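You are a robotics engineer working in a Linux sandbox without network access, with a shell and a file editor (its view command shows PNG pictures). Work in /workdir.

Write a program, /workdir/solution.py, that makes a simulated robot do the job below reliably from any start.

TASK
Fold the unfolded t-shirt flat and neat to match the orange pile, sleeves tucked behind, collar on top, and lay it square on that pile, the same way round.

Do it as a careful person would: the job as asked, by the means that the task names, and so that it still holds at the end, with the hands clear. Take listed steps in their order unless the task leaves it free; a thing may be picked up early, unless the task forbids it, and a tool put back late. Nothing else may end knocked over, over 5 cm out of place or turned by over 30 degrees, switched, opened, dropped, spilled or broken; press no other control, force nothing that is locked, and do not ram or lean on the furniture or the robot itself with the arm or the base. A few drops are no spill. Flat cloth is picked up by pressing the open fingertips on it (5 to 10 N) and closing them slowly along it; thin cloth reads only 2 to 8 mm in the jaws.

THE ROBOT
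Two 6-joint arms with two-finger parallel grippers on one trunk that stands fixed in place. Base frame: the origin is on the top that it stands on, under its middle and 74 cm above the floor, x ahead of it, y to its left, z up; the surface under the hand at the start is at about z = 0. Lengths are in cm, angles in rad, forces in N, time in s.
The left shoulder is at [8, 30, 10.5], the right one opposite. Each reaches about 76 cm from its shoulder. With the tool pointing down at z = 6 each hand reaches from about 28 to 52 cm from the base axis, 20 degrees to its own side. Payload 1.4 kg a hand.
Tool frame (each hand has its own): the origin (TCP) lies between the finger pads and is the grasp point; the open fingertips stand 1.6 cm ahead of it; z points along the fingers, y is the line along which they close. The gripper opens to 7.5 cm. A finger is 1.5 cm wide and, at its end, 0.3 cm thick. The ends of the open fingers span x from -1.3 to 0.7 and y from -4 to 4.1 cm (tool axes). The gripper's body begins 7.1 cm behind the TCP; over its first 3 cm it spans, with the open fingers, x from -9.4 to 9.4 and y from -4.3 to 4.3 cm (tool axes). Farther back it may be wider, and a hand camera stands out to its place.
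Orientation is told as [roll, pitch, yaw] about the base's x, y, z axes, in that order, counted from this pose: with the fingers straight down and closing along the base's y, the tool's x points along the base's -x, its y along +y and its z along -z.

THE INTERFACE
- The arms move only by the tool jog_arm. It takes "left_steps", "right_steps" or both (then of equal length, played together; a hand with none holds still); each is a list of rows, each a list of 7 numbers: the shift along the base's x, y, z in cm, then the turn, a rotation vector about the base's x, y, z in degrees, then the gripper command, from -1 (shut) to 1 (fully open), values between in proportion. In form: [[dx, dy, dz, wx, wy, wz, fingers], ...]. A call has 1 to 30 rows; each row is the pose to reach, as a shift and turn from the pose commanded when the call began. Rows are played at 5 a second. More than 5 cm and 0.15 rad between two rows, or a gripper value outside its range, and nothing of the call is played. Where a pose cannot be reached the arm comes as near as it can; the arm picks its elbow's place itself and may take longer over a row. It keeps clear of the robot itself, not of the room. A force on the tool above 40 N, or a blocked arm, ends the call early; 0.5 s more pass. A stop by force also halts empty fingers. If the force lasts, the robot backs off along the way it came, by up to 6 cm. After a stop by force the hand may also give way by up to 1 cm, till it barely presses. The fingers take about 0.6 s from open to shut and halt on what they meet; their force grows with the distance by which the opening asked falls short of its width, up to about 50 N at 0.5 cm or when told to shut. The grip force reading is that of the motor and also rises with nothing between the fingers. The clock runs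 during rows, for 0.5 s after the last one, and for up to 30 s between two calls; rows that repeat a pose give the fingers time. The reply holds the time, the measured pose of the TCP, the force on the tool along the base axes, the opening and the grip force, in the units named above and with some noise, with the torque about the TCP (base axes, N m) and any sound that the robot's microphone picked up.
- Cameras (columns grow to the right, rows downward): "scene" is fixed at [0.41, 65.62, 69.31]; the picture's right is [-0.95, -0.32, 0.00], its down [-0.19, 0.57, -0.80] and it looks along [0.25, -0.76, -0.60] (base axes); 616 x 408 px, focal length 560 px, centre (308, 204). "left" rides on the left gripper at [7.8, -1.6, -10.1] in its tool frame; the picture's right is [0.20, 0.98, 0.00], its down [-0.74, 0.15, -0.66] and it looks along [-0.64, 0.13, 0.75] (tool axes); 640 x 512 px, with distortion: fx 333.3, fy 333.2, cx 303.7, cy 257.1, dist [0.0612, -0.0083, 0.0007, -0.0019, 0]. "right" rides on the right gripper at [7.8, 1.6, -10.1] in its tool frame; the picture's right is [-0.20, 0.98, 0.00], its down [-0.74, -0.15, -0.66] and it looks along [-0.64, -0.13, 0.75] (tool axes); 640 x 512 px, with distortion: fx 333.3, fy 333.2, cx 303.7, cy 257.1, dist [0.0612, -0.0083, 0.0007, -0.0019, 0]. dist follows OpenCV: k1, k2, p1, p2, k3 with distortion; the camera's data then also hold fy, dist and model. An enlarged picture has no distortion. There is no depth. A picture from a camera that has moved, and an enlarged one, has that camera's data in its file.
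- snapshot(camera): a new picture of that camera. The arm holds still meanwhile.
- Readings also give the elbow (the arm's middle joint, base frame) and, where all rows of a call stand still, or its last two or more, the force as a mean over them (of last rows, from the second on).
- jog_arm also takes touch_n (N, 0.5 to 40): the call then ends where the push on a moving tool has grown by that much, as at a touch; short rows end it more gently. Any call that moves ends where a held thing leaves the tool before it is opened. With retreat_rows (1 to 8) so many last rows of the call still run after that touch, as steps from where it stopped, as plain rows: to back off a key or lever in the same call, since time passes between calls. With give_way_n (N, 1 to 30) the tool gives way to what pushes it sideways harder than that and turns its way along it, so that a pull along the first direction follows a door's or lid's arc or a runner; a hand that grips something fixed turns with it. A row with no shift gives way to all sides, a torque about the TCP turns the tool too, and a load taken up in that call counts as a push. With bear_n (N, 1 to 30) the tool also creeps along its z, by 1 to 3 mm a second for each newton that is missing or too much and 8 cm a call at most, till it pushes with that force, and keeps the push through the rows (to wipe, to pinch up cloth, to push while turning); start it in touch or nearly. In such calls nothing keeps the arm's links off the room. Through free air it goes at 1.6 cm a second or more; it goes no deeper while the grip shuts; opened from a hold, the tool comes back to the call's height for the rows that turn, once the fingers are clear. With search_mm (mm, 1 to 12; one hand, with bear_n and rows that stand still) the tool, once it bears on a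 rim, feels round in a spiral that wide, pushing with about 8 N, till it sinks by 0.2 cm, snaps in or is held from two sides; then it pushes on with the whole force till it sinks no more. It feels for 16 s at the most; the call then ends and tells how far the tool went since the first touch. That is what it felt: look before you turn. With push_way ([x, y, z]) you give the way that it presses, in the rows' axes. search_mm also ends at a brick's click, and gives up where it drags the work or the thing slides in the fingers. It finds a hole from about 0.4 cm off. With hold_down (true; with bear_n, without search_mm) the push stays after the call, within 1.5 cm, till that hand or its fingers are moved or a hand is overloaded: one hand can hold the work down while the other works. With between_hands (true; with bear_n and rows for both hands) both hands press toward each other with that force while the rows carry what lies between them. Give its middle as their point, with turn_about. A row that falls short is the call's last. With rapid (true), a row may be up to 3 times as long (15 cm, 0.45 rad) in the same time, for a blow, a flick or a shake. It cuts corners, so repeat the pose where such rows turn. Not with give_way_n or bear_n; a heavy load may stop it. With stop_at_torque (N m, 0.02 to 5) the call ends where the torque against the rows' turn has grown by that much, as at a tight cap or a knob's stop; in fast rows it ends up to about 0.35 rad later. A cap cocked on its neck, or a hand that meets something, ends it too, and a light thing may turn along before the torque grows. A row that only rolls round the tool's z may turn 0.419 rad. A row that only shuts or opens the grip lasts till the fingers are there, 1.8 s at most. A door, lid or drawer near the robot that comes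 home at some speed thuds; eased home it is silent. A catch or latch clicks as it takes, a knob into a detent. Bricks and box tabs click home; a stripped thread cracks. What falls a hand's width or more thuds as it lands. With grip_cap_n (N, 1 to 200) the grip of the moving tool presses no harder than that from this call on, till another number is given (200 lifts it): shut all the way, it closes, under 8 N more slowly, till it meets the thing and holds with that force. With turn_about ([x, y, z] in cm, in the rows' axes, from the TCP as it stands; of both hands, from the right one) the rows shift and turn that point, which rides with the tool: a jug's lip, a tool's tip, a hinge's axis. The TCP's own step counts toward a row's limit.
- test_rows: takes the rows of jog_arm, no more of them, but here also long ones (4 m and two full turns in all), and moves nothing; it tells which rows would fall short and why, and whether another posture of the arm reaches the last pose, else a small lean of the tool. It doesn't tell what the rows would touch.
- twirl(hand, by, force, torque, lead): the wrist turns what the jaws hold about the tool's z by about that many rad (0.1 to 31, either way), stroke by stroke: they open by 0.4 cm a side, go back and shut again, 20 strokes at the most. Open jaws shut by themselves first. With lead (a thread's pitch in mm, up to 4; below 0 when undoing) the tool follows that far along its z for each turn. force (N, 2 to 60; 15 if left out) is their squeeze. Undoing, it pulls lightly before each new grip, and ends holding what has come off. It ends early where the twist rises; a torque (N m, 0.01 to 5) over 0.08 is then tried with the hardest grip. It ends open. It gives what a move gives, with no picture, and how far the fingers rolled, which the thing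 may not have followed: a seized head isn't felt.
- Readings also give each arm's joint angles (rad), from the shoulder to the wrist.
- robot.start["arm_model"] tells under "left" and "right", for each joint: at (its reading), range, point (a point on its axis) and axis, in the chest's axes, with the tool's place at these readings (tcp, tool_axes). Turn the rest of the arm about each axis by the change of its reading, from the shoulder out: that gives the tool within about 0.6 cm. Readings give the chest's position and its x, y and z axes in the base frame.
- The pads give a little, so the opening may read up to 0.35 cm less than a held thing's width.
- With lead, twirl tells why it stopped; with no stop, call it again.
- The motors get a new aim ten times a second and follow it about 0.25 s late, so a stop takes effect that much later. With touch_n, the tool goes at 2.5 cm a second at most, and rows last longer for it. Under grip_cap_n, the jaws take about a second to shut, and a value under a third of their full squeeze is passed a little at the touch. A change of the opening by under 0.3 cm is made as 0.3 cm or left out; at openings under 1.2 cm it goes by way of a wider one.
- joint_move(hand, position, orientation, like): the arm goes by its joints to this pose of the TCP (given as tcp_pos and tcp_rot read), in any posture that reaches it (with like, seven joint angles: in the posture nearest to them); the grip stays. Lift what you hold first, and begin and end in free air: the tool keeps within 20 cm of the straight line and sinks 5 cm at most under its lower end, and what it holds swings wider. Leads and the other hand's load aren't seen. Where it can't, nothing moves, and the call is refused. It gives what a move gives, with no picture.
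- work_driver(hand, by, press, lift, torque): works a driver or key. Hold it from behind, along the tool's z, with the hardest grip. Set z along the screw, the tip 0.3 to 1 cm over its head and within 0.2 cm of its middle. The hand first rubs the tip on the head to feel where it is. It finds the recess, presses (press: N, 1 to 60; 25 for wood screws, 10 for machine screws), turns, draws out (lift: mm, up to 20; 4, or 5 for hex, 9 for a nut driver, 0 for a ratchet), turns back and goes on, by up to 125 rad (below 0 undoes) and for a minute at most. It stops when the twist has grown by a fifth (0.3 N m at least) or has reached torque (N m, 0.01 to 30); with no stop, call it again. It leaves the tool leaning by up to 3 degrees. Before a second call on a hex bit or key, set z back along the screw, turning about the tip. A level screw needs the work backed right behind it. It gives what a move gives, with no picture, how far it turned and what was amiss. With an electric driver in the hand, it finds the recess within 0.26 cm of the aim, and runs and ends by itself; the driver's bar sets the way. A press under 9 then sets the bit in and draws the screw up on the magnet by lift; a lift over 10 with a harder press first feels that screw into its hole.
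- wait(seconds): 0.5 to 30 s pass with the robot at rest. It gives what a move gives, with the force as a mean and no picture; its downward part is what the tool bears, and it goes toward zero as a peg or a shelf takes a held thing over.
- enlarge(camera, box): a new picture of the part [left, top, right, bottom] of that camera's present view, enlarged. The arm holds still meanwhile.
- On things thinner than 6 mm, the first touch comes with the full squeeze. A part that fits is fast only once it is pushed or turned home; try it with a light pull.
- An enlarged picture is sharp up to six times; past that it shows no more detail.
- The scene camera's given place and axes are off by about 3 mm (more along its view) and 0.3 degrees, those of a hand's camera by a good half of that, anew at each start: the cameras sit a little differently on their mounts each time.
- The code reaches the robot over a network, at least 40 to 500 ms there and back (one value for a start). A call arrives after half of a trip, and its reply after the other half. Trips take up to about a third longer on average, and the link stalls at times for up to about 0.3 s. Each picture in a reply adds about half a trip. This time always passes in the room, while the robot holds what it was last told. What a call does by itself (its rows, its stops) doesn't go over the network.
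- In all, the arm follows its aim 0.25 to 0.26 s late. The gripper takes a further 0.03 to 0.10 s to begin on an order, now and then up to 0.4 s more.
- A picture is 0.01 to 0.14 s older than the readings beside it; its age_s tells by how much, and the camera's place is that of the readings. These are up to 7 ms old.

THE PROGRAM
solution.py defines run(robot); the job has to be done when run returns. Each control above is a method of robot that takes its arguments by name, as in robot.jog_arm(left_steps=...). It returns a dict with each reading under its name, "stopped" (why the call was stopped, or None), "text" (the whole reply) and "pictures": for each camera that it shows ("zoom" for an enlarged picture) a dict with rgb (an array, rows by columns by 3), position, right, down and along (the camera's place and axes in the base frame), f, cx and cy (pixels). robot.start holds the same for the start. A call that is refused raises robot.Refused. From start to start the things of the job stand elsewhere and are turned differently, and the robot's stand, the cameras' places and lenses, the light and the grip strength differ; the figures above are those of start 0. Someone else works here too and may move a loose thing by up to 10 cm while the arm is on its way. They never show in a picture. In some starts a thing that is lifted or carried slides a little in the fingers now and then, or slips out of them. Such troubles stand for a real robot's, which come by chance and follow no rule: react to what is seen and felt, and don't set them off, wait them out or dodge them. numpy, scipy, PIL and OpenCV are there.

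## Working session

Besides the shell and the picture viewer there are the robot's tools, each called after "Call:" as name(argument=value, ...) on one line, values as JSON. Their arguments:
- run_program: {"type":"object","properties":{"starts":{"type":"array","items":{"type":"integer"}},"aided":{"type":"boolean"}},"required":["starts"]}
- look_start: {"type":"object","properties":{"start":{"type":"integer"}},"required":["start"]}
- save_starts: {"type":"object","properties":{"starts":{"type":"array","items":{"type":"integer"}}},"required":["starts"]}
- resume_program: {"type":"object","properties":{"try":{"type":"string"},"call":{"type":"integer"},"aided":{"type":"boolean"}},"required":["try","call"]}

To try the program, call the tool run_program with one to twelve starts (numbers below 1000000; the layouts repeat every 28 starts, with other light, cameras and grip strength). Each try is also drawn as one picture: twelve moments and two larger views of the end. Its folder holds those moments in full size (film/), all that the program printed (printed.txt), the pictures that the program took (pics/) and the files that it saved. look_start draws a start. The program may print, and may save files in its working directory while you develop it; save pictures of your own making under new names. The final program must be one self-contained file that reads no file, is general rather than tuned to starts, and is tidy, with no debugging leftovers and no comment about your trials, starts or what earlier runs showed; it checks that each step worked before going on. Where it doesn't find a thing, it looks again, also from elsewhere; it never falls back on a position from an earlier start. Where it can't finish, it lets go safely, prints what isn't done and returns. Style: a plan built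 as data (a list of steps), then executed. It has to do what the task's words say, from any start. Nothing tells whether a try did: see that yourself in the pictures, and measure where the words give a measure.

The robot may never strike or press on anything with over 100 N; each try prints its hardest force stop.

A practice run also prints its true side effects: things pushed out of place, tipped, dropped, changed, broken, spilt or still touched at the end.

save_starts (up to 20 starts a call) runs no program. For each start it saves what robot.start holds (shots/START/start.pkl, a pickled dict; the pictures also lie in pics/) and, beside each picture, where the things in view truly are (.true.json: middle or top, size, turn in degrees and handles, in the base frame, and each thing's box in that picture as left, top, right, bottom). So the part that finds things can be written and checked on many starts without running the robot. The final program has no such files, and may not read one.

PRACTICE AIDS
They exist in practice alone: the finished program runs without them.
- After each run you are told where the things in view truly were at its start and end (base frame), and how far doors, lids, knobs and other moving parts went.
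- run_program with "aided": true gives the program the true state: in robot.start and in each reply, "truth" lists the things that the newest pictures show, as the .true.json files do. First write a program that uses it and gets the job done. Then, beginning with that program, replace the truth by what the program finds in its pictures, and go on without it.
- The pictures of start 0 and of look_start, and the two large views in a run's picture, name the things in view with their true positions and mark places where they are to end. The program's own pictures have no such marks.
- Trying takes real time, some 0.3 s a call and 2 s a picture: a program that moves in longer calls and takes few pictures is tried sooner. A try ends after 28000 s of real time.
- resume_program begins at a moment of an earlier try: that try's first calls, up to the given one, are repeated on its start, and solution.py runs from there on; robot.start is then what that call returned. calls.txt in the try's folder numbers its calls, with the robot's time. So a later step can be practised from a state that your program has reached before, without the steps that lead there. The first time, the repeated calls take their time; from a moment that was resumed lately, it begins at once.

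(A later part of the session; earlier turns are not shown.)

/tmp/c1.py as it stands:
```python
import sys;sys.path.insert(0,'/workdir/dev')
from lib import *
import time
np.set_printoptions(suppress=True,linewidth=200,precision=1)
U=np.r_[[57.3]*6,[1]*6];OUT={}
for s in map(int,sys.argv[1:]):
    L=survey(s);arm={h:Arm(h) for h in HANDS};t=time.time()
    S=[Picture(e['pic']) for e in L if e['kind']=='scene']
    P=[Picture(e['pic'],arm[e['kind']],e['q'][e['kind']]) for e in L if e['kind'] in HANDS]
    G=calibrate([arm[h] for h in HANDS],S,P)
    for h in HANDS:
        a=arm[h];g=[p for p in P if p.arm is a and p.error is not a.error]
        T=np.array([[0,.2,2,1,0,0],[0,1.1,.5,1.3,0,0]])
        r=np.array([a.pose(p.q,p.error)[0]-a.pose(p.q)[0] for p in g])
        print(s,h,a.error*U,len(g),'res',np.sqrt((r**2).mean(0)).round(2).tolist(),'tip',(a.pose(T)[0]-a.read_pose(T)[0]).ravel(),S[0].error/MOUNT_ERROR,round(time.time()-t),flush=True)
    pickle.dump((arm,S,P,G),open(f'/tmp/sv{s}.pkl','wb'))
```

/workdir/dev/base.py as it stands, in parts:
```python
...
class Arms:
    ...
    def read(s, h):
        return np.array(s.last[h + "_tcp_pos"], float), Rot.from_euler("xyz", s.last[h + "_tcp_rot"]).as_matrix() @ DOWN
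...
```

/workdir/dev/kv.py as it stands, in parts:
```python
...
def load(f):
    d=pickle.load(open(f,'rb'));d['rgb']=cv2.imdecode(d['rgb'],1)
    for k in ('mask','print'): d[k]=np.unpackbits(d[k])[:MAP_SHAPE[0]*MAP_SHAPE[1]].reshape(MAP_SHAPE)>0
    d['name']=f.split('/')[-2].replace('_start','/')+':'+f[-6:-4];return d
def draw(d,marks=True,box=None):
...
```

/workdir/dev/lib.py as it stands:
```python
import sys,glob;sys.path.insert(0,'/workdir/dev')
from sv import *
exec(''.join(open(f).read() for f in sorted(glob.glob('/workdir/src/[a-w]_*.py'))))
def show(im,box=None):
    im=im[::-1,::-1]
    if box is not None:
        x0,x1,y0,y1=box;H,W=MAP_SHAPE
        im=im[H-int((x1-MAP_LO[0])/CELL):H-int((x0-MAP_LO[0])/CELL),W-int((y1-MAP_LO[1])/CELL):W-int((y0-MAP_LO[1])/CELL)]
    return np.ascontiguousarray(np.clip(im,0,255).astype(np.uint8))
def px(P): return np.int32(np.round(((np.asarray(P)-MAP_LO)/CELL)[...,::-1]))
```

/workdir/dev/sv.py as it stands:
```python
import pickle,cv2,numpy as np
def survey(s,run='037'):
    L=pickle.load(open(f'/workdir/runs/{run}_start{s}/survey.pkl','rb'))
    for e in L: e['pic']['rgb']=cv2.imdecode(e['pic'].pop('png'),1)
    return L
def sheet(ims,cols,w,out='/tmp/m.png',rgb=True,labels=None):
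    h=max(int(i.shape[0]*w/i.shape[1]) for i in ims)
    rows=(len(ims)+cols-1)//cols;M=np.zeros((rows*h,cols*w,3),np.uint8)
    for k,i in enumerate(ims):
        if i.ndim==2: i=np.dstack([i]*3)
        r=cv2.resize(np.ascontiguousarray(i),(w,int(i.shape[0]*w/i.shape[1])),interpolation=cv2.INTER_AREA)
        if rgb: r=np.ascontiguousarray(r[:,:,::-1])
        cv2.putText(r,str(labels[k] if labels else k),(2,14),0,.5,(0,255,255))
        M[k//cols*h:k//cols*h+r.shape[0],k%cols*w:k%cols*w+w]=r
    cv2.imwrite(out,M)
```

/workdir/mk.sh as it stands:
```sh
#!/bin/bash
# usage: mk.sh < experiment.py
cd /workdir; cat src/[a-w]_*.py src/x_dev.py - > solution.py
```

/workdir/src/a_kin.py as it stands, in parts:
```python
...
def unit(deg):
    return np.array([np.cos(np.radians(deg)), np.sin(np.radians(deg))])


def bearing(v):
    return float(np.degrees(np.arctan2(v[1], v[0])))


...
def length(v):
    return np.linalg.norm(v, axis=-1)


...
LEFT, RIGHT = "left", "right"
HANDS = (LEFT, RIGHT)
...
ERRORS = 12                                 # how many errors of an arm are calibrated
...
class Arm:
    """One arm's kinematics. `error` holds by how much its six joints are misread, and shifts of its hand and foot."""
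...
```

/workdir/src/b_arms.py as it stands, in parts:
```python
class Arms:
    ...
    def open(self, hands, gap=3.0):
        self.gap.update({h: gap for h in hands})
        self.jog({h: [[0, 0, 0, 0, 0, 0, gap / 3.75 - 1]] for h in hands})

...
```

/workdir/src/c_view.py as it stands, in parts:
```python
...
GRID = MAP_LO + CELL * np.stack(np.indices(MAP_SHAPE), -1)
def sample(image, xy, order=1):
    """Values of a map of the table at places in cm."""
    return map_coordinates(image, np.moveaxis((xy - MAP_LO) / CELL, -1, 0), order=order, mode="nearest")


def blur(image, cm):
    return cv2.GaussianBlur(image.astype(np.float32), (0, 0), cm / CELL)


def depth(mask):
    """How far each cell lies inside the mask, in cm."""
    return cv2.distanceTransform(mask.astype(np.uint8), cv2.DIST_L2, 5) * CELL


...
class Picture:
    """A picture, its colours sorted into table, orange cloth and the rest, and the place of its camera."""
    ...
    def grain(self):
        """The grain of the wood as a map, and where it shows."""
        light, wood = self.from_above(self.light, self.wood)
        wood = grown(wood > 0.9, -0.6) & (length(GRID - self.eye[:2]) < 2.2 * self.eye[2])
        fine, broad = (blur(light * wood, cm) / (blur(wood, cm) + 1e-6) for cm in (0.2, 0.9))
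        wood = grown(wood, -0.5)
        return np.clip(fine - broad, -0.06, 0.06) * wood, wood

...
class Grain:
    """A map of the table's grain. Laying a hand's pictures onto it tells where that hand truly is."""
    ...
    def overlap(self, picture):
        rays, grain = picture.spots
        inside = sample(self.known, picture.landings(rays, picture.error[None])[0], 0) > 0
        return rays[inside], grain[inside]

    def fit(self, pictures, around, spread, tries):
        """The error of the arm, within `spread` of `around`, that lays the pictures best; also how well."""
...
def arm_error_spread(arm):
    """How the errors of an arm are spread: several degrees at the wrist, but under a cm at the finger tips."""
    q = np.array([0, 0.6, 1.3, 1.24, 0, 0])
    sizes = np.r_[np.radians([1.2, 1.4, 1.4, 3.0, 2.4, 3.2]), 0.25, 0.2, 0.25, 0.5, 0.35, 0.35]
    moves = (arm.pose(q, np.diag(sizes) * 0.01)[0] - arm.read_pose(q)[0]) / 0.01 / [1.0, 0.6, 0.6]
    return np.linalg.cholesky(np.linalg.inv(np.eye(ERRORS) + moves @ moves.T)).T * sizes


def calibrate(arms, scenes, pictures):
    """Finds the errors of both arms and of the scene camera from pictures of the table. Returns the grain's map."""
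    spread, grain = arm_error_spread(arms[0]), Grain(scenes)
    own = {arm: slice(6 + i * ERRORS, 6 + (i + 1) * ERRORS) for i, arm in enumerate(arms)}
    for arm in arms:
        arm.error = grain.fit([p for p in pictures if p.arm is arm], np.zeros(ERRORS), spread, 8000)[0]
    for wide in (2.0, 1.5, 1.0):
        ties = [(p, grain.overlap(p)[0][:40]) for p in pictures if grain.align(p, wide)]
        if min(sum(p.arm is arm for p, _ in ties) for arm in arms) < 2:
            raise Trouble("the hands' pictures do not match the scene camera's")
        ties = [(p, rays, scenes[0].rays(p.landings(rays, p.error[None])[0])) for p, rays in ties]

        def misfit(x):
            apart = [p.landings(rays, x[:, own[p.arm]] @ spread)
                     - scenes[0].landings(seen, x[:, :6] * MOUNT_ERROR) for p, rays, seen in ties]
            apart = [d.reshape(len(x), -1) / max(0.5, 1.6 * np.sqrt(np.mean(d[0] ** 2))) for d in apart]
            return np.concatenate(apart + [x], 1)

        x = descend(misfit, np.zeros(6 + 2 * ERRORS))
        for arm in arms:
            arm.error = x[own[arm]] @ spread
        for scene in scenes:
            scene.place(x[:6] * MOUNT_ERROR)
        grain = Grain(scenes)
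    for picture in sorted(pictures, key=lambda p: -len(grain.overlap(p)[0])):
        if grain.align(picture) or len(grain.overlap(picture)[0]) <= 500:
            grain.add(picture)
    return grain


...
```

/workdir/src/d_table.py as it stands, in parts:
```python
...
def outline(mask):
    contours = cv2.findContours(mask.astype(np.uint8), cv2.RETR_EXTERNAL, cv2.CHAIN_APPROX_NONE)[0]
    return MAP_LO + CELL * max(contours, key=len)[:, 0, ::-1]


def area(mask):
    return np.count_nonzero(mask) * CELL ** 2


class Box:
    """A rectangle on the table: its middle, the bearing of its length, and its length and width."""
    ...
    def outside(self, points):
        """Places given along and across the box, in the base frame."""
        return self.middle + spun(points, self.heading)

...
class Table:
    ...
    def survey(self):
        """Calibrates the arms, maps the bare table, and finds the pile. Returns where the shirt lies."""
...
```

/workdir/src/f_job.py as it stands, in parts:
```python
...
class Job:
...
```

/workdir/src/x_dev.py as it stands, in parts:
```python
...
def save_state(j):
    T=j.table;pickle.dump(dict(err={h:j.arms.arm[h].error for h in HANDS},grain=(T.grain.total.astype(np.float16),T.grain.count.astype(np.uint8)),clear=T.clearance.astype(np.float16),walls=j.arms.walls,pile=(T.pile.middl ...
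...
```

View /tmp/m.png

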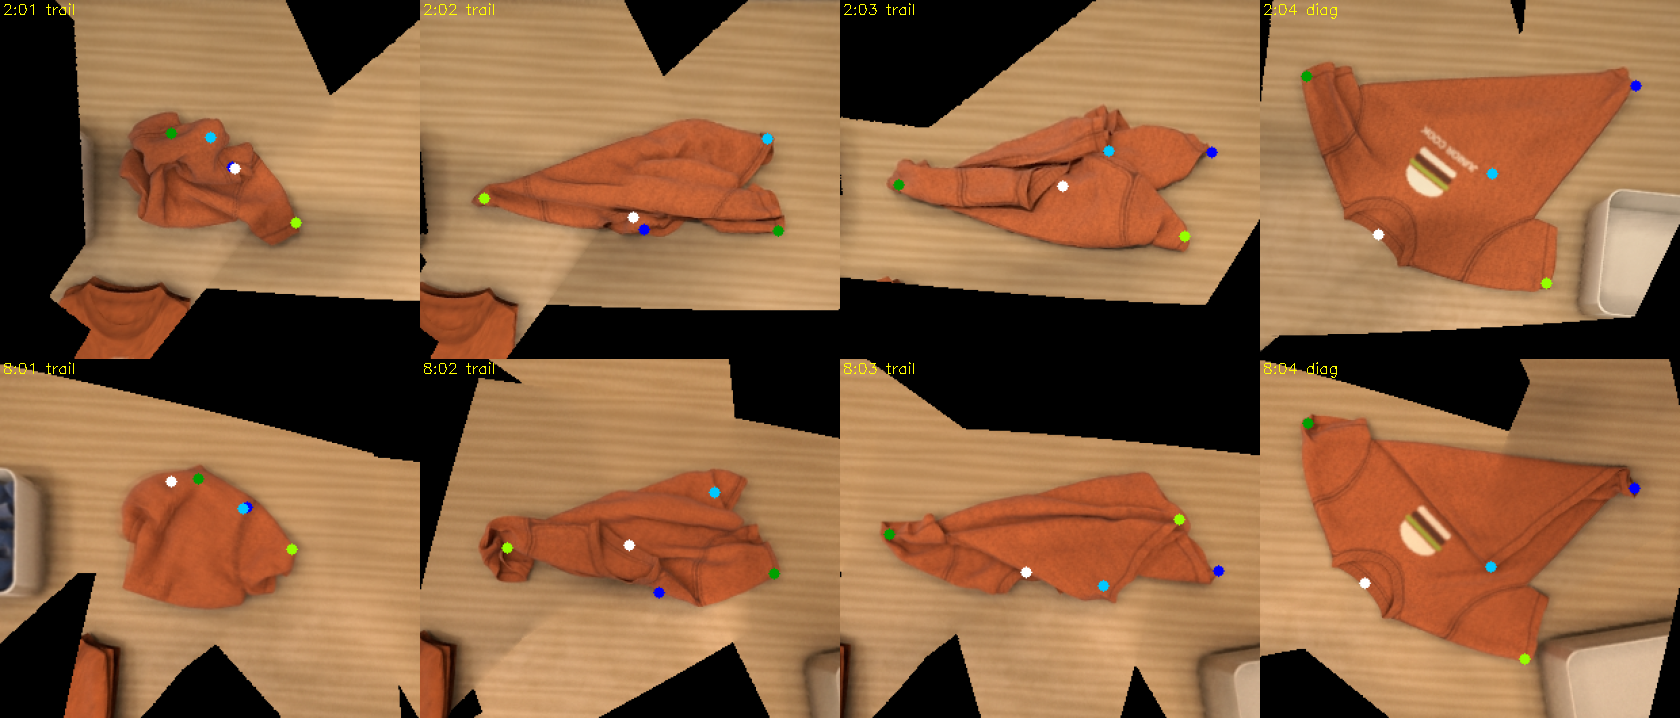

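```bash
cd /workdir
cat >> src/x_dev.py <<'E'
_cal=calibrate
def calibrate(arms,scenes,pictures):
    out=[]
    for p in scenes+pictures:
        d=dict(p.data);d['png']=cv2.imencode('.png',d.pop('rgb'))[1];k=p.arm.h if p.arm else 'scene';out.append(dict(kind=k,pic=d,q={k:p.q}))
    pickle.dump(out,open('survey.pkl','wb'))
    return _cal(arms,scenes,pictures)
E
cat > /tmp/e3.py <<'E'
def run(robot):
    j=Job(robot);a=j.arms;T=j.table
    heap=T.survey();save_state(j)
E
./mk.sh < /tmp/e3.py; grep -v align runs/042_start8/log.txt | cut -c1-170 | sed -n '22,75p'
```

```text
t=125.2 real 3/5.6 l tip [18.1 -1.  15. ] err [-0.1 -0.   0. ] q [-1.2   0.32  1.28  1.41  0.02 -0.11] F [0.1, 1.5, 1.5] gap 6.53 0.0
t=127.4 real 6/2.2 l tip [18.3 -1.   5. ] err [ 0. -0.  0.] q [-1.19  0.43  1.54  1.15  0.02 -0.12] F [0.0, -0.2, 1.6] gap 6.53 0.0
t=129.8 real 16/2.4 l tip [18.3 -1.   5. ] err [ 0. -0. -0.] q [-1.19  0.44  1.53  1.15  0.02 -0.12] F [0.7, -1.2, -0.5] gap 0.85 59.9
t=131.8 real 13/2.0 l tip [18.6 -0.9 16.9] err [ 0.2  0.1 -0.1] q [-1.19  0.34  1.18  1.48  0.02 -0.14] F [-0.7, 2.5, -2.7] gap 0.82 59.6
t=137.4 real 32/5.6 l tip [41.9  3.  53.4] err [-0.1 -0.1 -0.6] q [-0.73  0.22  0.51  1.05 -0.04 -1.8 ] F [0.8, -1.8, 1.1] gap 0.78 59.2
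t=143.0 real 35/5.6 l tip [41.9 59.1  3.2] err [-0.1  0.1  0.8] q [ 0.6   0.61  1.34  0.89  0.06 -0.6 ] F [-6.8, -4.0, -0.7] gap 0.75 56.9
t=144.4 real 8/1.4 l tip [41.8 59.2  3.2] err [-0.1  0.  -0.1] q [ 0.61  0.61  1.34  0.88  0.06 -0.59] F [-2.6, -0.8, 0.1] gap 4.45 0.0
t=146.0 real 7/1.6 l tip [41.8 59.1 12.1] err [-0.  -0.1 -0.1] q [ 0.61  0.52  1.13  1.1   0.05 -0.6 ] F [7.2, 3.9, 1.7] gap 4.45 0.0
t=152.8 real 6/6.8 l tip [ 7.1 60.5 44.5] err [0.1 0.  0. ] q [ 1.82 -0.25  1.04  1.45 -0.24  1.87] F [0.5, 1.6, 1.9] gap 1.26 0.1
pile [17.11179085 74.58175378] 0.3279018577290238 [21.39742905 17.22792096] {'name': 'folded orange t-shirt', 'centre': [19.2, 74.4, 1.0], 'size': [18.9, 22.9, 2.1], 'yaw
t=157.5 real 2/4.7 l tip [31.8 39.4 27.4] err [-0.  -0.  -0.1] q [ 0.81 -0.35  1.72  1.45 -0.53  1.97] F [-0.6, -1.7, -1.1] gap 1.26 0.1
t=161.1 real 2/3.6 l tip [32.6 48.6 37.8] err [-0.  -0.2  0.2] q [ 0.8  -0.24  1.24  1.4  -0.14  1.97] F [-1.2, -0.6, -2.6] gap 1.26 0.1
   KEEP 1 trail {'own_corners': [[47.8, 46.7, 1.5], [47.7, 47.4, 1.3], [52.0, 54.1, 1.0], [41.7, 40.2, 0.1]], 'neck': [51.6, 58.1, 2.2], 'lies_open': 0.26, 'top_z': 7.3}
   length 26.512638495630725
t=167.8 real 4/6.7 l tip [40.4 41.3  8.2] err [0. 0. 0.] q [ 0.25  0.44  1.4   1.23  0.01 -0.54] F [5.5, 2.2, 1.4] gap 3.94 0.1
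t=169.6 real 3/1.8 l tip [40.5 41.3  1.3] err [-0.   0.1  0.1] q [ 0.25  0.54  1.53  1.05  0.02 -0.55] F [-0.5, -0.4, 0.9] gap 3.94 0.1
t=177.7 real 38/8.1 l tip [40.4 41.9  0.4] err [-0.   0.5 -0.9] q [ 0.25  0.55  1.56  1.01  0.05 -0.55] F [-1.7, 0.3, 7.6] gap 0.41 59.9
t=184.5 real 36/6.8 l tip [41.9  2.7 52.9] err [-0.1 -0.3 -1. ] q [-0.74  0.26  0.45  1.13  0.01 -1.99] F [-0.5, 0.9, -1.9] gap 0.37 60.2
t=190.2 real 31/5.7 l tip [42.1 59.   3.1] err [ 0.1 -0.1  0.5] q [ 0.56  0.68  1.24  1.02  0.08 -1.  ] F [-7.8, -4.0, -1.3] gap 0.37 59.7
t=191.6 real 8/1.4 l tip [42.  58.9  3.1] err [-0.1  0.   0. ] q [ 0.56  0.68  1.24  1.02  0.08 -1.  ] F [-3.2, -1.9, -1.9] gap 4.45 0.1
t=193.3 real 6/1.7 l tip [42.1 58.9 11.9] err [ 0.1 -0.1 -0.2] q [ 0.57  0.61  1.01  1.25  0.06 -1.  ] F [-2.7, -1.6, -1.8] gap 4.45 0.0
t=199.8 real 4/6.5 l tip [33.  37.8 29.8] err [-0.1  0.1  0.1] q [ 0.77 -0.34  1.66  1.46 -0.6   1.96] F [0.1, -1.8, -0.9] gap 1.26 0.0
t=204.3 real 2/4.5 l tip [37.  37.1 30.6] err [ 0.1 -0.1  0.1] q [ 0.61 -0.04  1.29  1.45 -0.53  0.91] F [-0.7, -1.6, -2.2] gap 1.26 0.1
   KEEP 2 trail {'own_corners': [[34.8, 35.5, 0.7], [49.5, 27.4, 0.1], [37.7, 18.6, 1.4], [41.4, 58.1, 2.4]], 'neck': [41.8, 39.9, 3.6], 'lies_open': 0.35, 'top_z': 5.8}
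   length 44.21945273293191
t=209.6 real 3/5.3 l tip [38.2 19.4  8.2] err [-0.1 -0.  -0. ] q [-0.34  0.37  1.49  1.2   0.03 -0.14] F [-5.1, 2.7, -1.0] gap 3.94 0.1
t=211.3 real 3/1.7 l tip [38.5 19.4  1.3] err [0.2 0.1 0.1] q [-0.34  0.49  1.6   1.03  0.02 -0.16] F [0.4, -0.2, 0.9] gap 3.94 0.0
t=218.9 real 40/7.6 l tip [38.5 19.8  0.4] err [-0.1  0.4 -0.9] q [-0.34  0.5   1.63  0.99  0.04 -0.16] F [2.5, -0.5, 8.4] gap 0.31 25.8
t=225.0 real 27/6.1 l tip [42.   2.8 53. ] err [ 0.1 -0.3 -0.9] q [-0.67  0.21  0.54  0.98 -0.17 -1.42] F [0.9, -1.2, 1.1] gap 0.31 25.1
t=230.9 real 25/5.9 l tip [42.  58.9  3. ] err [ 0.  -0.1  0.5] q [ 0.61  0.73  1.14  1.06  0.05 -0.52] F [-6.5, -4.7, -0.8] gap 0.31 25.1
t=232.8 real 8/1.9 l tip [42.  59.   2.9] err [ 0.   0.  -0.1] q [ 0.61  0.73  1.14  1.06  0.06 -0.52] F [-1.5, -0.3, -0.2] gap 4.45 0.1
t=234.5 real 9/1.7 l tip [41.9 58.9 11.9] err [-0.1 -0.   0. ] q [ 0.61  0.63  0.95  1.25  0.05 -0.53] F [-6.2, -4.7, -2.8] gap 4.45 0.1
t=240.7 real 7/6.2 l tip [32.2 38.8 27.7] err [ 0.1  0.1 -0.1] q [ 0.81 -0.35  1.73  1.45 -0.59  1.97] F [0.5, 1.5, 1.5] gap 1.26 0.0
t=244.6 real 3/3.9 l tip [32.  42.2 32.2] err [-0.1 -0.1  0. ] q [ 0.73 -0.29  1.41  1.45 -0.24  1.59] F [-0.2, 0.6, 0.7] gap 1.26 0.0
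   KEEP 3 trail {'own_corners': [[38.0, 11.2, 0.7], [35.8, 28.3, 0.3], [43.4, 59.8, 2.5], [45.7, 17.0, 0.1]], 'neck': [37.9, 39.5, 0.2], 'lies_open': 0.4, 'top_z': 3.9}
   length 49.89348654884723
t=251.3 real 5/6.7 l tip [43.8 59.7  8.3] err [0.  0.1 0.1] q [ 0.59  0.93  0.57  1.52 -0.01 -1.07] F [-7.9, -4.6, -2.9] gap 3.94 0.1
t=255.3 real 3/4.0 r tip [37.9 13.   8.3] err [0.1 0.  0.1] q [ 0.99  0.96  0.51  1.3  -0.34 -1.06] F [-4.4, -7.4, -2.4] gap 4.01 0.1
t=257.0 real 5/1.7 l tip [43.5 59.5  1.1] err [-0.1 -0.1 -0.1] q [ 0.57  1.05  0.65  1.44  0.03 -1.08] F [0.1, 0.7, 0.5] gap 3.94 0.1
t=257.0 real 5/1.7 r tip [37.7 13.1  1.3] err [-0.   0.1  0.1] q [ 0.99  1.1   0.5   1.27 -0.31 -1.06] F [-5.2, -6.3, -0.9] gap 4.01 0.1
t=264.7 real 41/7.7 l tip [42.9 59.3  0.4] err [-0.5 -0.3 -0.7] q [ 0.57  1.03  0.71  1.41  0.04 -1.08] F [3.9, 1.1, 9.9] gap 0.24 60.0
t=264.7 real 41/7.7 r tip [37.9 13.4  0.4] err [ 0.2  0.4 -0.9] q [ 0.99  1.06  0.63  1.16 -0.31 -1.06] F [0.4, 1.3, 10.9] gap 0.31 60.0
t=269.7 real 26/5.0 l tip [27.1 52.4 31.2] err [ 0.5  0.1 -0.8] q [ 0.6  -0.17  1.3   1.44  0.12 -1.48] F [0.8, 0.1, 1.7] gap 0.24 59.9
t=269.7 real 26/5.0 r tip [18.   5.6 31.1] err [-0.3 -0.5 -0.8] q [ 1.27  0.11  0.96  1.48 -0.25 -1.66] F [0.2, 0.3, -2.7] gap 0.31 59.8
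t=274.1 real 21/4.4 l tip [56.  47.3  2.8] err [0.  0.2 0.2] q [ 0.23  1.04  0.6   1.35  0.04 -1.61] F [-8.2, -1.9, -1.8] gap 0.24 60.5
t=274.1 real 21/4.4 r tip [48.   1.1  2.5] err [0.  0.3 0. ] q [ 0.68  0.87  0.89  1.08 -0.31 -1.24] F [-6.6, -5.4, -1.8] gap 0.31 60.4
t=275.5 real 7/1.4 l tip [56.1 47.3  2.7] err [ 0.1  0.1 -0. ] q [ 0.23  1.03  0.63  1.33  0.05 -1.62] F [-4.3, -2.0, -1.6] gap 4.05 0.1
t=275.5 real 7/1.4 r tip [47.9  1.   2.4] err [-0.1 -0.2 -0.2] q [ 0.68  0.87  0.9   1.07 -0.31 -1.24] F [-1.9, -2.2, -0.5] gap 4.01 0.1
t=277.2 real 7/1.7 l tip [56.1 47.4 11.5] err [-0.   0.  -0.2] q [ 0.22  0.89  0.56  1.41  0.06 -1.67] F [-6.6, -1.4, -2.9] gap 4.05 0.1
t=277.2 real 7/1.7 r tip [48.   0.8 11.3] err [ 0.1 -0.1 -0.1] q [ 0.69  0.8   0.68  1.28 -0.33 -1.24] F [-5.5, -5.8, -3.0] gap 4.01 0.0
t=280.2 real 4/3.0 r tip [ 32.  -35.9  22.2] err [0.  0.  0.1] q [-0.19 -0.04  1.37  1.49  0.01  0.13] F [3.2, -0.7, 3.0] gap 4.01 0.1
t=284.8 real 3/4.6 l tip [40.6 40.8 22.5] err [-0.1  0.1  0. ] q [ 0.46  0.27  1.1   1.44 -0.24  0.25] F [4.7, 3.4, 3.7] gap 1.33 0.0
t=289.1 real 3/4.3 l tip [34.3 36.7 29.6] err [ 0.  -0.   0.1] q [ 0.65 -0.3   1.6   1.45 -0.5   1.97] F [0.3, 0.5, 1.8] gap 1.33 0.1
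t=292.8 real 2/3.7 l tip [25.8 49.3 25.7] err [-0.  -0.1  0.1] q [ 1.04 -0.33  1.66  1.46 -0.21  1.97] F [-0.6, 0.7, -0.4] gap 1.33 0.0
```

Call:
run_program(starts=[27], aided=true)

```text
start 27: the program ran to its end; ended at 77 s after 38 calls; force stops 0; side effects: none; picture: runs/043_start27/film.png
truly, at the start (base frame, cm): orange t-shirt middle [20.2, -8.1, 3.9], its own corners (two of the hem, then the upper outer ends) [[21.4, -2.8, 0.5], [22.0, -9.3, 0.6], [23.6, -16.1, 0.5], [15.0, -2.1, 0.5]], the middle of its top edge [21.6, -13.5, 4.5], 17% lying open; red napkin middle [43.3, -31.1, 2.0], its own corners [[35.5, -36.4, 2.3], [51.3, -37.0, 0.7], [51.2, -24.7, 0.5], [35.8, -24.8, 1.0]], 24% lying open; napkin tub middle [43.3, -24.5, 3.0], turned -90.0 degrees; green napkin middle [43.4, -17.8, 2.0], its own corners [[36.3, -26.6, 0.6], [50.9, -25.8, 0.6], [51.2, -12.2, 0.7], [35.4, -12.8, 0.5]], 27% lying open; laundry tub middle [20.6, -8.0, 3.5], turned -81.0 degrees
truly, at the end (base frame, cm): orange t-shirt middle [20.2, -8.1, 3.9], its own corners (two of the hem, then the upper outer ends) [[21.4, -2.8, 0.5], [22.0, -9.3, 0.6], [23.6, -16.1, 0.5], [15.0, -2.1, 0.5]], the middle of its top edge [21.6, -13.5, 4.5], 17% lying open; red napkin middle [43.3, -31.1, 2.0], its own corners [[35.5, -36.4, 2.3], [51.3, -37.0, 0.7], [51.2, -24.7, 0.5], [35.8, -24.8, 1.0]], 24% lying open; napkin tub middle [43.3, -24.5, 3.0], turned -90.0 degrees; green napkin middle [43.4, -17.8, 2.0], its own corners [[36.3, -26.6, 0.6], [50.9, -25.8, 0.6], [51.2, -12.2, 0.7], [35.4, -12.8, 0.5]], 27% lying open; laundry tub middle [20.6, -8.0, 3.5], turned -81.0 degrees
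```

```bash
cd /workdir; cat runs/043_start27/printed.txt | tail -5 | cut -c1-200; cat > /tmp/c8.py <<'E'
import sys;sys.path.insert(0,'/workdir/dev')
from lib import *
np.set_printoptions(suppress=True,linewidth=200,precision=1)
U=np.r_[[57.3]*6,[1]*6]
L=survey(27,'043');arm={h:Arm(h) for h in HANDS}
S=[Picture(e['pic']) for e in L if e['kind']=='scene']
P=[Picture(e['pic'],arm[e['kind']],e['q'][e['kind']]) for e in L if e['kind'] in HANDS]
G=Grain(S);sp=arm_error_spread(arm[LEFT])
for h in HANDS:
    mine=[p for p in P if p.arm is arm[h]];print([len(G.overlap(p)[0]) for p in mine])
    for k in range(3):
        e,sc=G.fit(mine,np.zeros(12),sp,8000);print(h,round(sc,2),e*U)
    for p in mine:
        e,sc=G.fit([p],np.zeros(12),sp,4000);print('   single',round(sc,2),e*U)
sheet([p.data['rgb'] for p in S[:1]+S[-1:]+P]+[show(G.mean*2000+128)],6,330)
E
python3 /tmp/c8.py
```

```text
[7435, 1337, 2201, 8665, 9628, 9901, 8484, 5487, 5820, 5224]
left 0.46 [ 0.4  1.3 -3.9 -1.9  0.9  2.2 -0.  -0.3 -0.  -0.9  0.2  0. ]
left 0.34 [-0.3 -0.2 -0.5 -0.7  3.1  1.2  1.8 -1.2  0.2 -2.  -0.7  0.6]
left 0.3 [ 2.9 -2.   1.1 -2.8 -2.1  1.2  0.8 -0.9 -0.2 -0.2 -0.6 -0.2]
   single 0.96 [ 1.3 -0.5 -0.9 -2.4 -0.3  2.   0.1  0.3 -0.  -2.4  0.1 -0.1]
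   single 0.94 [ 0.4 -0.5  0.1 -3.8  2.3  0.6  0.   0.1 -0.  -0.7 -0.2 -0.1]
   single 0.94 [ 1.3 -0.8 -1.  -3.2  0.7  1.1  0.   0.1 -0.  -1.6 -0.2 -0. ]
   single 0.53 [-0.2 -2.9 -1.1 -1.3  0.7  2.8  0.1 -0.1 -0.1  0.8 -0.3 -0.2]
   single 0.95 [-0.9 -1.5 -0.6 -2.9  1.4  3.3 -0.4  0.1  0.  -1.3  0.2  0.1]
   single 0.95 [ 2.  -2.9 -1.2 -0.3 -0.6  1.6 -0.1 -0.1 -0.1 -0.3 -0.2 -0.2]
   single 0.93 [-4.3 -2.5 -1.5  0.7  4.3  5.7  0.6 -0.3 -0.1 -1.  -0.8 -0.1]
   single 0.95 [-1.  -1.8  0.4 -2.3  1.4  3.7 -0.4 -0.1  0.  -1.4  0.2  0.2]
   single 0.97 [-1.1 -2.7  0.9 -2.8  1.5  3.6 -0.2 -0.1 -0.3 -1.2 -0.1 -0.6]
   single 0.93 [-0.9 -3.7  0.4 -1.3  1.3  3.7 -0.1 -0.1 -0.6 -0.7  0.  -1.1]
[7638, 9636, 6832, 7134, 4328]
right 0.91 [ 0.4 -0.1  1.3  2.2 -1.5 -0.1 -0.7  1.1 -0.   1.4  0.1  0. ]
right 0.91 [ 0.6 -0.2  2.3  1.3 -1.5 -0.3 -0.7  0.8  0.1  1.1 -0.4  0.3]
right 0.91 [ 0.5 -0.2  2.1  1.6 -1.5 -0.2 -0.8  0.9  0.1  1.2 -0.5  0.2]
   single 0.98 [ 0.3  0.6  0.5  1.9 -1.5 -0.1 -0.   0.  -0.  -0.3  0.  -0. ]
   single 0.98 [ 0.3  1.   0.4  1.9 -1.6  0.5 -0.   0.1 -0.  -0.5  0.1 -0. ]
   single 0.98 [ 0.8  0.6  0.2  2.1 -1.7 -0.2 -0.  -0.  -0.  -0.2 -0.  -0.1]
   single 0.98 [ 0.3  0.9  0.1  2.  -1.8  0.1 -0.  -0.   0.  -0.5 -0.   0.1]
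   single 0.93 [ 0.2 -0.7  0.5  3.5 -2.2  0.1  0.2 -0.1 -0.2 -0.2  0.4 -0.4]
```

View /tmp/m.png

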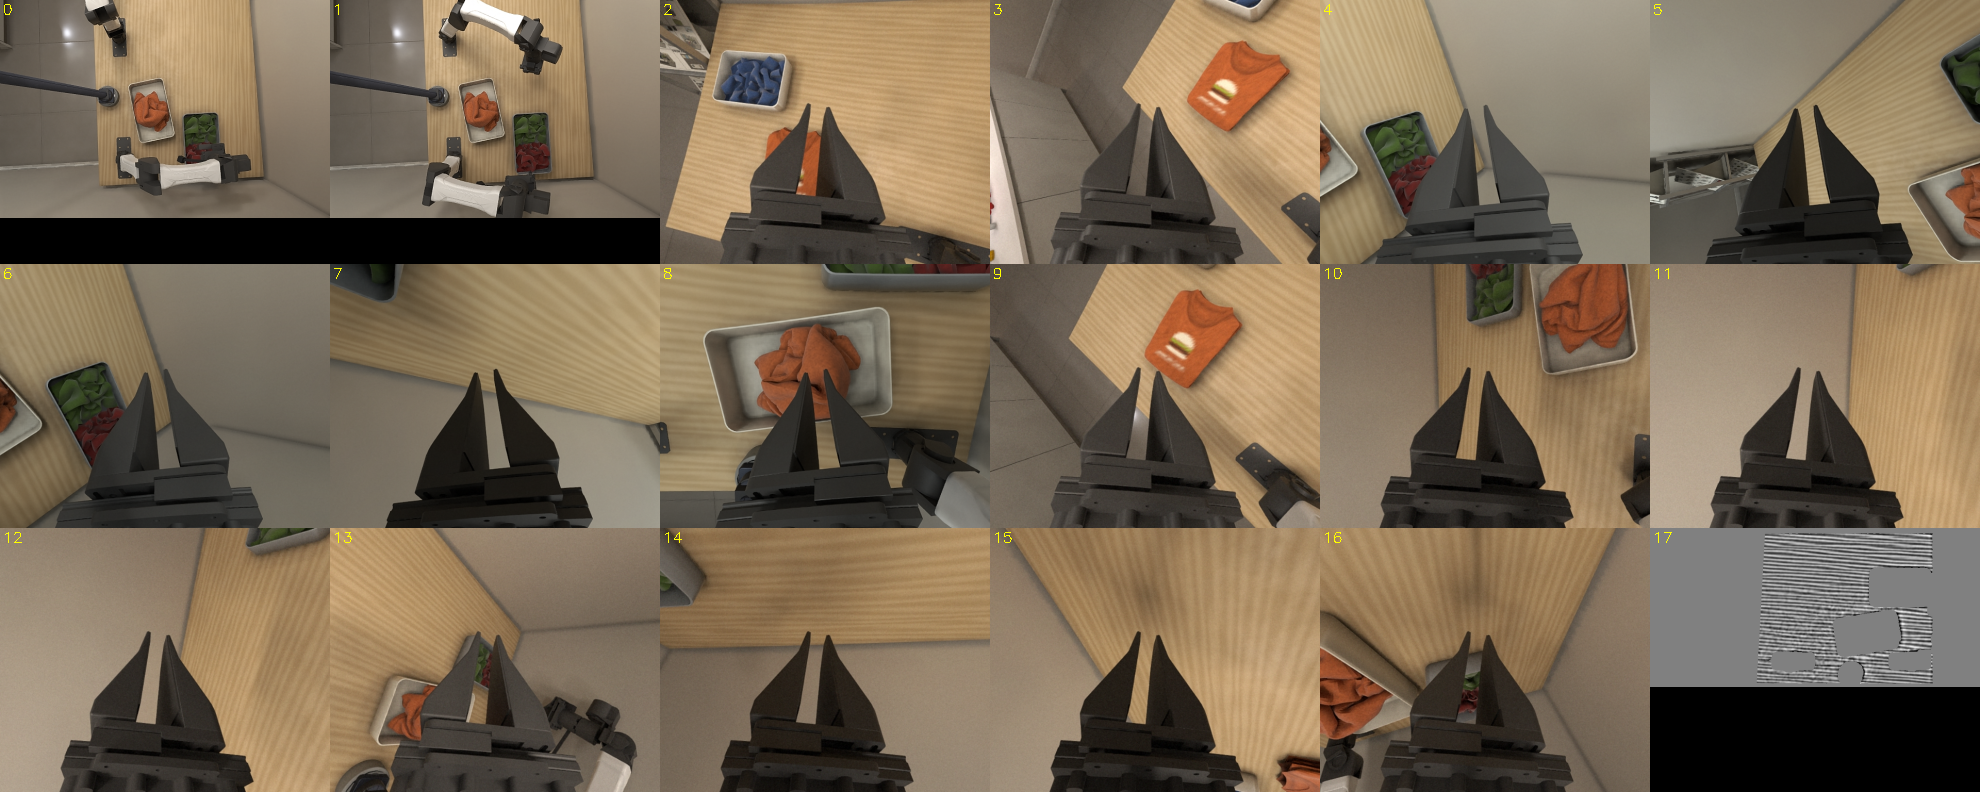

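```bash
cd /workdir; python3 - <<'E'
p='src/c_view.py';s=open(p).read()
s=s.replace('''        arm.error = grain.fit([p for p in pictures if p.arm is arm], np.zeros(ERRORS), spread, 8000)[0]
''','''        taken = [p for p in pictures if p.arm is arm]
        seeds = [np.zeros(ERRORS)] + [grain.fit([p], np.zeros(ERRORS), spread, 1500)[0] for p in taken]
        arm.error = max((grain.fit(taken, seed, 0.5 * spread, 1000) for seed in seeds), key=lambda fit: fit[1])[0]
''')
open(p,'w').write(s)
E
sed -i "s/L=survey(s);/L=survey(s,'043' if s==27 else '037');/" /tmp/c1.py
export OMP_NUM_THREADS=1 OPENBLAS_NUM_THREADS=1
(python3 /tmp/c1.py 27 0 1 2 3 4 > /tmp/o1.txt 2>&1 &) ; python3 /tmp/c1.py 5 6 7 8 9 10 11 > /tmp/o2.txt 2>&1; sleep 2; cat /tmp/o1.txt /tmp/o2.txt | sed 's/ tip .*\] \[/ [/'
```

```text
27 left [-0.6  1.3 -1.4 -4.3  0.8  3.  -0.3  0.2  0.3 -2.1  0.1  0.5] 10 res [0.23, 0.11, 0.17] [-0.2 -0.9  1.6  2.4 -0.2  0.8] 67
27 right [ 0.   0.5  0.4  2.4 -1.4 -0.1 -0.1  0.1 -0.   0.7  0.  -0. ] 5 res [0.22, 0.13, 0.14] [-0.2 -0.9  1.6  2.4 -0.2  0.8] 67
0 left [-0.2  1.2 -2.6 -1.9  0.3  1.2  0.2  0.3  0.  -1.9  0.1  0. ] 11 res [0.18, 0.18, 0.29] [-0.3 -1.3  0.7  1.4 -0.7  3. ] 60
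0 right [-0.8  1.  -0.7  2.7  2.5  2.  -0.4  0.3 -0.   1.1 -0.1 -0.1] 6 res [0.44, 0.21, 0.32] [-0.3 -1.3  0.7  1.4 -0.7  3. ] 60
1 left [ 0.8  0.8 -0.9 -0.5 -2.9  0.9  0.3  0.2  0.1 -1.1  0.7  0.3] 11 res [0.22, 0.37, 0.22] [ 0.9 -2.1  1.1  0.6  0.6  2.2] 86
1 right [ 0.9  0.6 -0.5  2.  -1.4 -1.5 -0.1  0.2 -0.   0.8 -0.8 -0. ] 6 res [0.31, 0.19, 0.28] [ 0.9 -2.1  1.1  0.6  0.6  2.2] 86
2 left [-0.4  0.4 -1.8  1.2  1.7 -1.4 -0.5 -0.3 -0.1 -0.1 -0.  -0.3] 11 res [0.32, 0.18, 0.1] [-0.7 -0.8  0.3  0.1 -0.5  0.2] 39
2 right [ 0.8  0.5 -1.6  1.8 -2.6  3.6 -0.2 -0.  -0.1  0.1  0.3 -0.3] 6 res [0.26, 0.18, 0.17] [-0.7 -0.8  0.3  0.1 -0.5  0.2] 39
3 left [-0.6  0.6 -1.8 -1.9  2.3 -0.6 -0.2  0.1 -0.1 -1.4 -0.4 -0.1] 11 res [0.15, 0.2, 0.21] [-0.7 -1.   1.1  0.6  0.5  1.6] 19
3 right [ 0.1  0.7 -2.   3.5 -0.8 -5.9 -0.4  0.3 -0.1  0.9  0.  -0.2] 6 res [0.35, 0.21, 0.38] [-0.7 -1.   1.1  0.6  0.5  1.6] 19
4 left [-0.3  0.4 -1.9 -2.   1.2 -1.3 -0.5 -0.2 -0.  -1.6  0.2 -0. ] 11 res [0.28, 0.47, 0.2] [ 0.3 -1.1  1.1  0.5  1.5  2.5] 17
4 right [-0.1  1.2 -2.8  7.   0.3  0.9 -0.2  0.4 -0.3  1.5 -0.6 -0.6] 6 res [0.21, 0.16, 0.32] [ 0.3 -1.1  1.1  0.5  1.5  2.5] 17
5 left [-0.5  0.5 -1.8  0.1  1.7 -0.1  0.2 -0.3  0.  -0.5  0.3  0.1] 11 res [0.14, 0.23, 0.26] [-1.6 -1.4  0.4  0.3 -0.5  2. ] 69
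5 right [-0.1  0.9 -0.7  0.4  0.2 -0.6 -0.1 -0.2  0.1  0.2 -0.1  0.2] 6 res [0.22, 0.21, 0.29] [-1.6 -1.4  0.4  0.3 -0.5  2. ] 69
6 left [-0.2  0.3 -0.2  3.2  0.8  0.  -0.2  0.2 -0.   0.8 -0.1 -0. ] 11 res [0.17, 0.11, 0.09] [-0.6 -2.2 -0.9  0.4  0.2  1.3] 65
6 right [-0.7  0.5 -2.1 -0.4  1.9 -1.  -0.3  0.5 -0.2 -0.9 -0.2 -0.4] 6 res [0.23, 0.21, 0.25] [-0.6 -2.2 -0.9  0.4  0.2  1.3] 65
7 left [-0.9  0.2 -0.8 -1.3  0.9 -0.7  0.3  0.   0.  -0.6  0.7  0.1] 11 res [0.13, 0.15, 0.19] [-1.1 -0.8  0.8 -1.1 -0.8  3.3] 81
7 right [ 0.2  0.5 -0.6  1.1  0.2  2.3 -0.4 -0.   0.1  1.  -0.5  0.1] 6 res [0.3, 0.27, 0.12] [-1.1 -0.8  0.8 -1.1 -0.8  3.3] 81
8 left [ 0.2  0.4 -0.   0.4 -1.7  6.2 -0.   0.   0.2 -0.5  0.7  0.3] 11 res [0.26, 0.18, 0.2] [ 1.4 -1.   0.4  0.2  1.   2.6] 37
8 right [ 0.3  0.6 -1.   3.6 -1.6  1.8 -0.1  0.6 -0.1  0.7 -0.8 -0.1] 6 res [0.2, 0.17, 0.29] [ 1.4 -1.   0.4  0.2  1.   2.6] 37
9 left [-0.4  0.4 -0.2  0.1  1.5  1.2  0.2  0.1  0.1 -0.5 -0.   0.2] 11 res [0.1, 0.23, 0.18] [ 0.  -0.8  1.  -0.4  1.5  2.3] 21
9 right [ 0.   0.9 -2.1  3.8 -0.3 -1.6 -0.1  0.2 -0.2  0.8 -0.4 -0.4] 6 res [0.15, 0.19, 0.22] [ 0.  -0.8  1.  -0.4  1.5  2.3] 21
10 left [ 0.7  0.6 -1.7  2.6 -1.1  2.2  0.2 -0.  -0.1  0.1  0.4 -0.1] 11 res [0.11, 0.1, 0.18] [ 1.1 -1.4 -1.   1.   1.7  1.4] 22
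10 right [ 0.2  0.9 -2.4  0.2  1.1 -1.9  0.2 -0.   0.1 -0.8 -0.9  0.2] 6 res [0.29, 0.23, 0.34] [ 1.1 -1.4 -1.   1.   1.7  1.4] 22
11 left [-0.6  1.1 -1.  -2.4  2.  -1.3 -0.5  0.1  0.2 -1.  -0.   0.4] 11 res [0.28, 0.22, 0.28] [ 0.2 -1.6  0.7  0.8  0.   1.3] 21
11 right [ 0.2  0.6 -0.8  0.8  0.1 -2.4 -0.5  0.5  0.1  0.5 -0.3  0.2] 6 res [0.35, 0.25, 0.25] [ 0.2 -1.6  0.7  0.8  0.   1.3] 21
```

```bash
cd /workdir; cat > src/e_shirt.py <<'E'


# ------------------------------------------------------------------------------------------------ the shirt

# Half of the flat shirt's outline, along it from the collar and across it: neck, shoulder, sleeve, armpit and hem.
HALF = np.array([(1.5, 0), (1.1, 2.8), (0, 5.0), (4.5, 12.7), (9.5, 22.8), (17, 20.0), (16.5, 15.75), (43, 15.75), (43, 0)])
LENGTH, DIAGONAL = 43.0, 51.0
SHOULDER = np.array([5.4, 14.5])            # where a hand holds the top edge
PRINT = np.array([15.0, 0.0])


def edge_points(first, last):
    """Points along the pattern's outline between two of its corners, on both sides, and their inward normals."""
    points, normals = [], []
    for a, b in zip(HALF[first:last], HALF[first + 1:last + 1]):
        n = int(length(b - a)) + 1
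        points += [a + (b - a) * (i + 0.5) / n for i in range(n)]
        normals += [unit(bearing(b - a) - 90)] * n
    return tuple(np.array([v, np.array(v) * [1, -1]]) for v in (points, normals))


NECK, SHOULDERS, SLEEVES, SIDES, HEM = (edge_points(*ends) for ends in ((0, 2), (2, 3), (3, 6), (6, 7), (7, 8)))


class Shirt:
    """The shirt's silhouette, and the place where the pattern of the flat shirt fits its top edge best."""

    def __init__(self, view, mask):
        self.view, self.mask, self.edge = view, mask, outline(mask)
        self.inset = blur(depth(mask) - depth(~mask), 0.2)
        inward = self.inward(self.edge[::4])
        poses = np.concatenate([np.c_[self.edge[::4], inward + turn] for turn in range(-40, 41, 8)])
        poses[:, :2] -= HALF[0, 0] * unit(poses[:, 2]).T
        rng = np.random.default_rng(0)
        for keep, spread in ((30, 0.8), (10, 0.5), (5, 0.3), (3, 0.15)):
            poses = poses[np.argsort(-self.likeness(poses))[:keep]]
            poses = np.r_[poses, poses.repeat(60, 0) + rng.standard_normal((60 * keep, 3)) * [1, 1, 4] * spread]
        best = poses[np.argmax(self.likeness(poses))]
        self.frame = Box(best[:2], best[2], (0, 0))
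        self.neck, self.shoulders, self.sleeves, self.sides, self.hem = (
            self.matches(part, best[None], 1.0)[0] for part in (NECK, SHOULDERS, SLEEVES, SIDES, HEM))
        self.face_up = area(view.print & mask & (length(GRID - self.frame.outside(PRINT)) < 9)) > 4

    def inward(self, points):
        slope = [sample(self.inset, points + d) - sample(self.inset, points - d) for d in 1.5 * np.eye(2)]
        return np.degrees(np.arctan2(slope[1], slope[0]))

    def matches(self, part, poses, slack):
        """How well a part of the pattern's outline lies on the silhouette's, for each pose and either side."""
        c, s = unit(poses[:, 2])
        turn = np.array([[c, s], [-s, c]]).transpose(2, 0, 1)[:, None]
        on, within = (sample(self.inset, poses[:, None, None, :2] + p @ turn) for p in (part[0], part[0] + 1.5 * part[1]))
        return (np.exp(-0.5 * (on / slack) ** 2) * np.clip(within - on, 0, 1)).mean(2)

    def likeness(self, poses):
        weights = ((NECK, 1.5, 0.5), (SHOULDERS, 1.0, 0.7), (SLEEVES, 1.0, 1.0), (SIDES, 1.0, 1.0))
        return sum(weight * self.matches(part, poses, slack).mean(1) for part, weight, slack in weights)

    def grip(self, place, inward, inset=1.2):
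        """Where, and closing which way, to pinch the edge that lies near a place of the pattern."""
        line = self.frame.outside(place + np.arange(-4, 4, 0.2)[:, None] * unit(inward))
        return line[np.argmin(np.abs(sample(self.inset, line) - inset))], self.frame.heading + inward

    def tip(self, point, inset=1.5):
        """Where, and closing which way, to pinch a tip of the silhouette."""
        cells = GRID[self.mask]
        inward = bearing(cells[length(cells - point) < 4.0].mean(0) - point)
        return point + inset * unit(inward), inward

    def farthest(self, origin):
        return self.edge[np.argmax(length(self.edge - origin))]
E
cat > /tmp/f1.py <<'E'
import sys;sys.path.insert(0,'/workdir/dev')
from kv import *
import time
class V:pass
F=sorted(f for r in sys.argv[1].split(',') for f in glob.glob(f'/workdir/runs/{r}*/view*.pkl'));D=[load(f) for f in F]
if len(sys.argv)>4: D=[d for d in D if any(k in d['tag'] for k in sys.argv[4].split(','))]
for d in D:
    v=V();v.print=d['print'];v.rgb=d['rgb'];t=time.time();s=Shirt(v,d['mask'])
    print(d['name'],d['tag'],*[np.round(x,2) for x in (s.neck,s.shoulders,s.sleeves,s.sides,s.hem)],s.face_up,round(area(s.mask)),round(s.frame.heading),s.frame.middle.round(1))
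    d['lines']=[(s.frame.outside(np.r_[HALF,HALF[::-1]*[1,-1]]),(0,255,255))]
sheet([draw(d,False) for d in D],int(sys.argv[2]),int(sys.argv[3]),labels=[d['name'][4:]+' '+d['tag'] for d in D])
E
python3 /tmp/f1.py 042 4 480
```

```text
042/2:01 trail [0.78 0.96] [0.89 0.85] [0.1  0.07] [0. 0.] [0. 0.] False 325 -218 [50.4 34.2]
042/2:02 trail [0.93 0.91] [0.95 0.47] [0.25 0.  ] [0.18 0.  ] [0. 0.] False 507 -162 [53.3 24.1]
042/2:03 trail [0.9  0.93] [0.61 0.5 ] [0.73 0.  ] [0.28 0.  ] [0. 0.] False 594 -159 [52.  27.6]
042/2:04 diag [0.99 0.99] [0.99 0.93] [0.69 0.5 ] [0.1 0.8] [0.   0.29] True 1074 -41 [25.3 20.6]
042/8:01 trail [0.85 0.88] [0.86 0.75] [0.06 0.01] [0. 0.] [0. 0.] False 403 150 [51.4 48.3]
042/8:02 trail [0.98 0.98] [0.28 0.72] [0.17 0.  ] [0. 0.] [0. 0.] False 538 -171 [47.3 52.4]
042/8:03 trail [0.92 0.98] [0.95 0.03] [0.3  0.31] [0. 0.] [0. 0.] False 591 9 [34.9 39.8]
042/8:04 diag [0.99 0.98] [0.92 0.97] [0.66 0.51] [0.02 0.79] [0.   0.06] True 1030 -47 [32.6 40.7]
```

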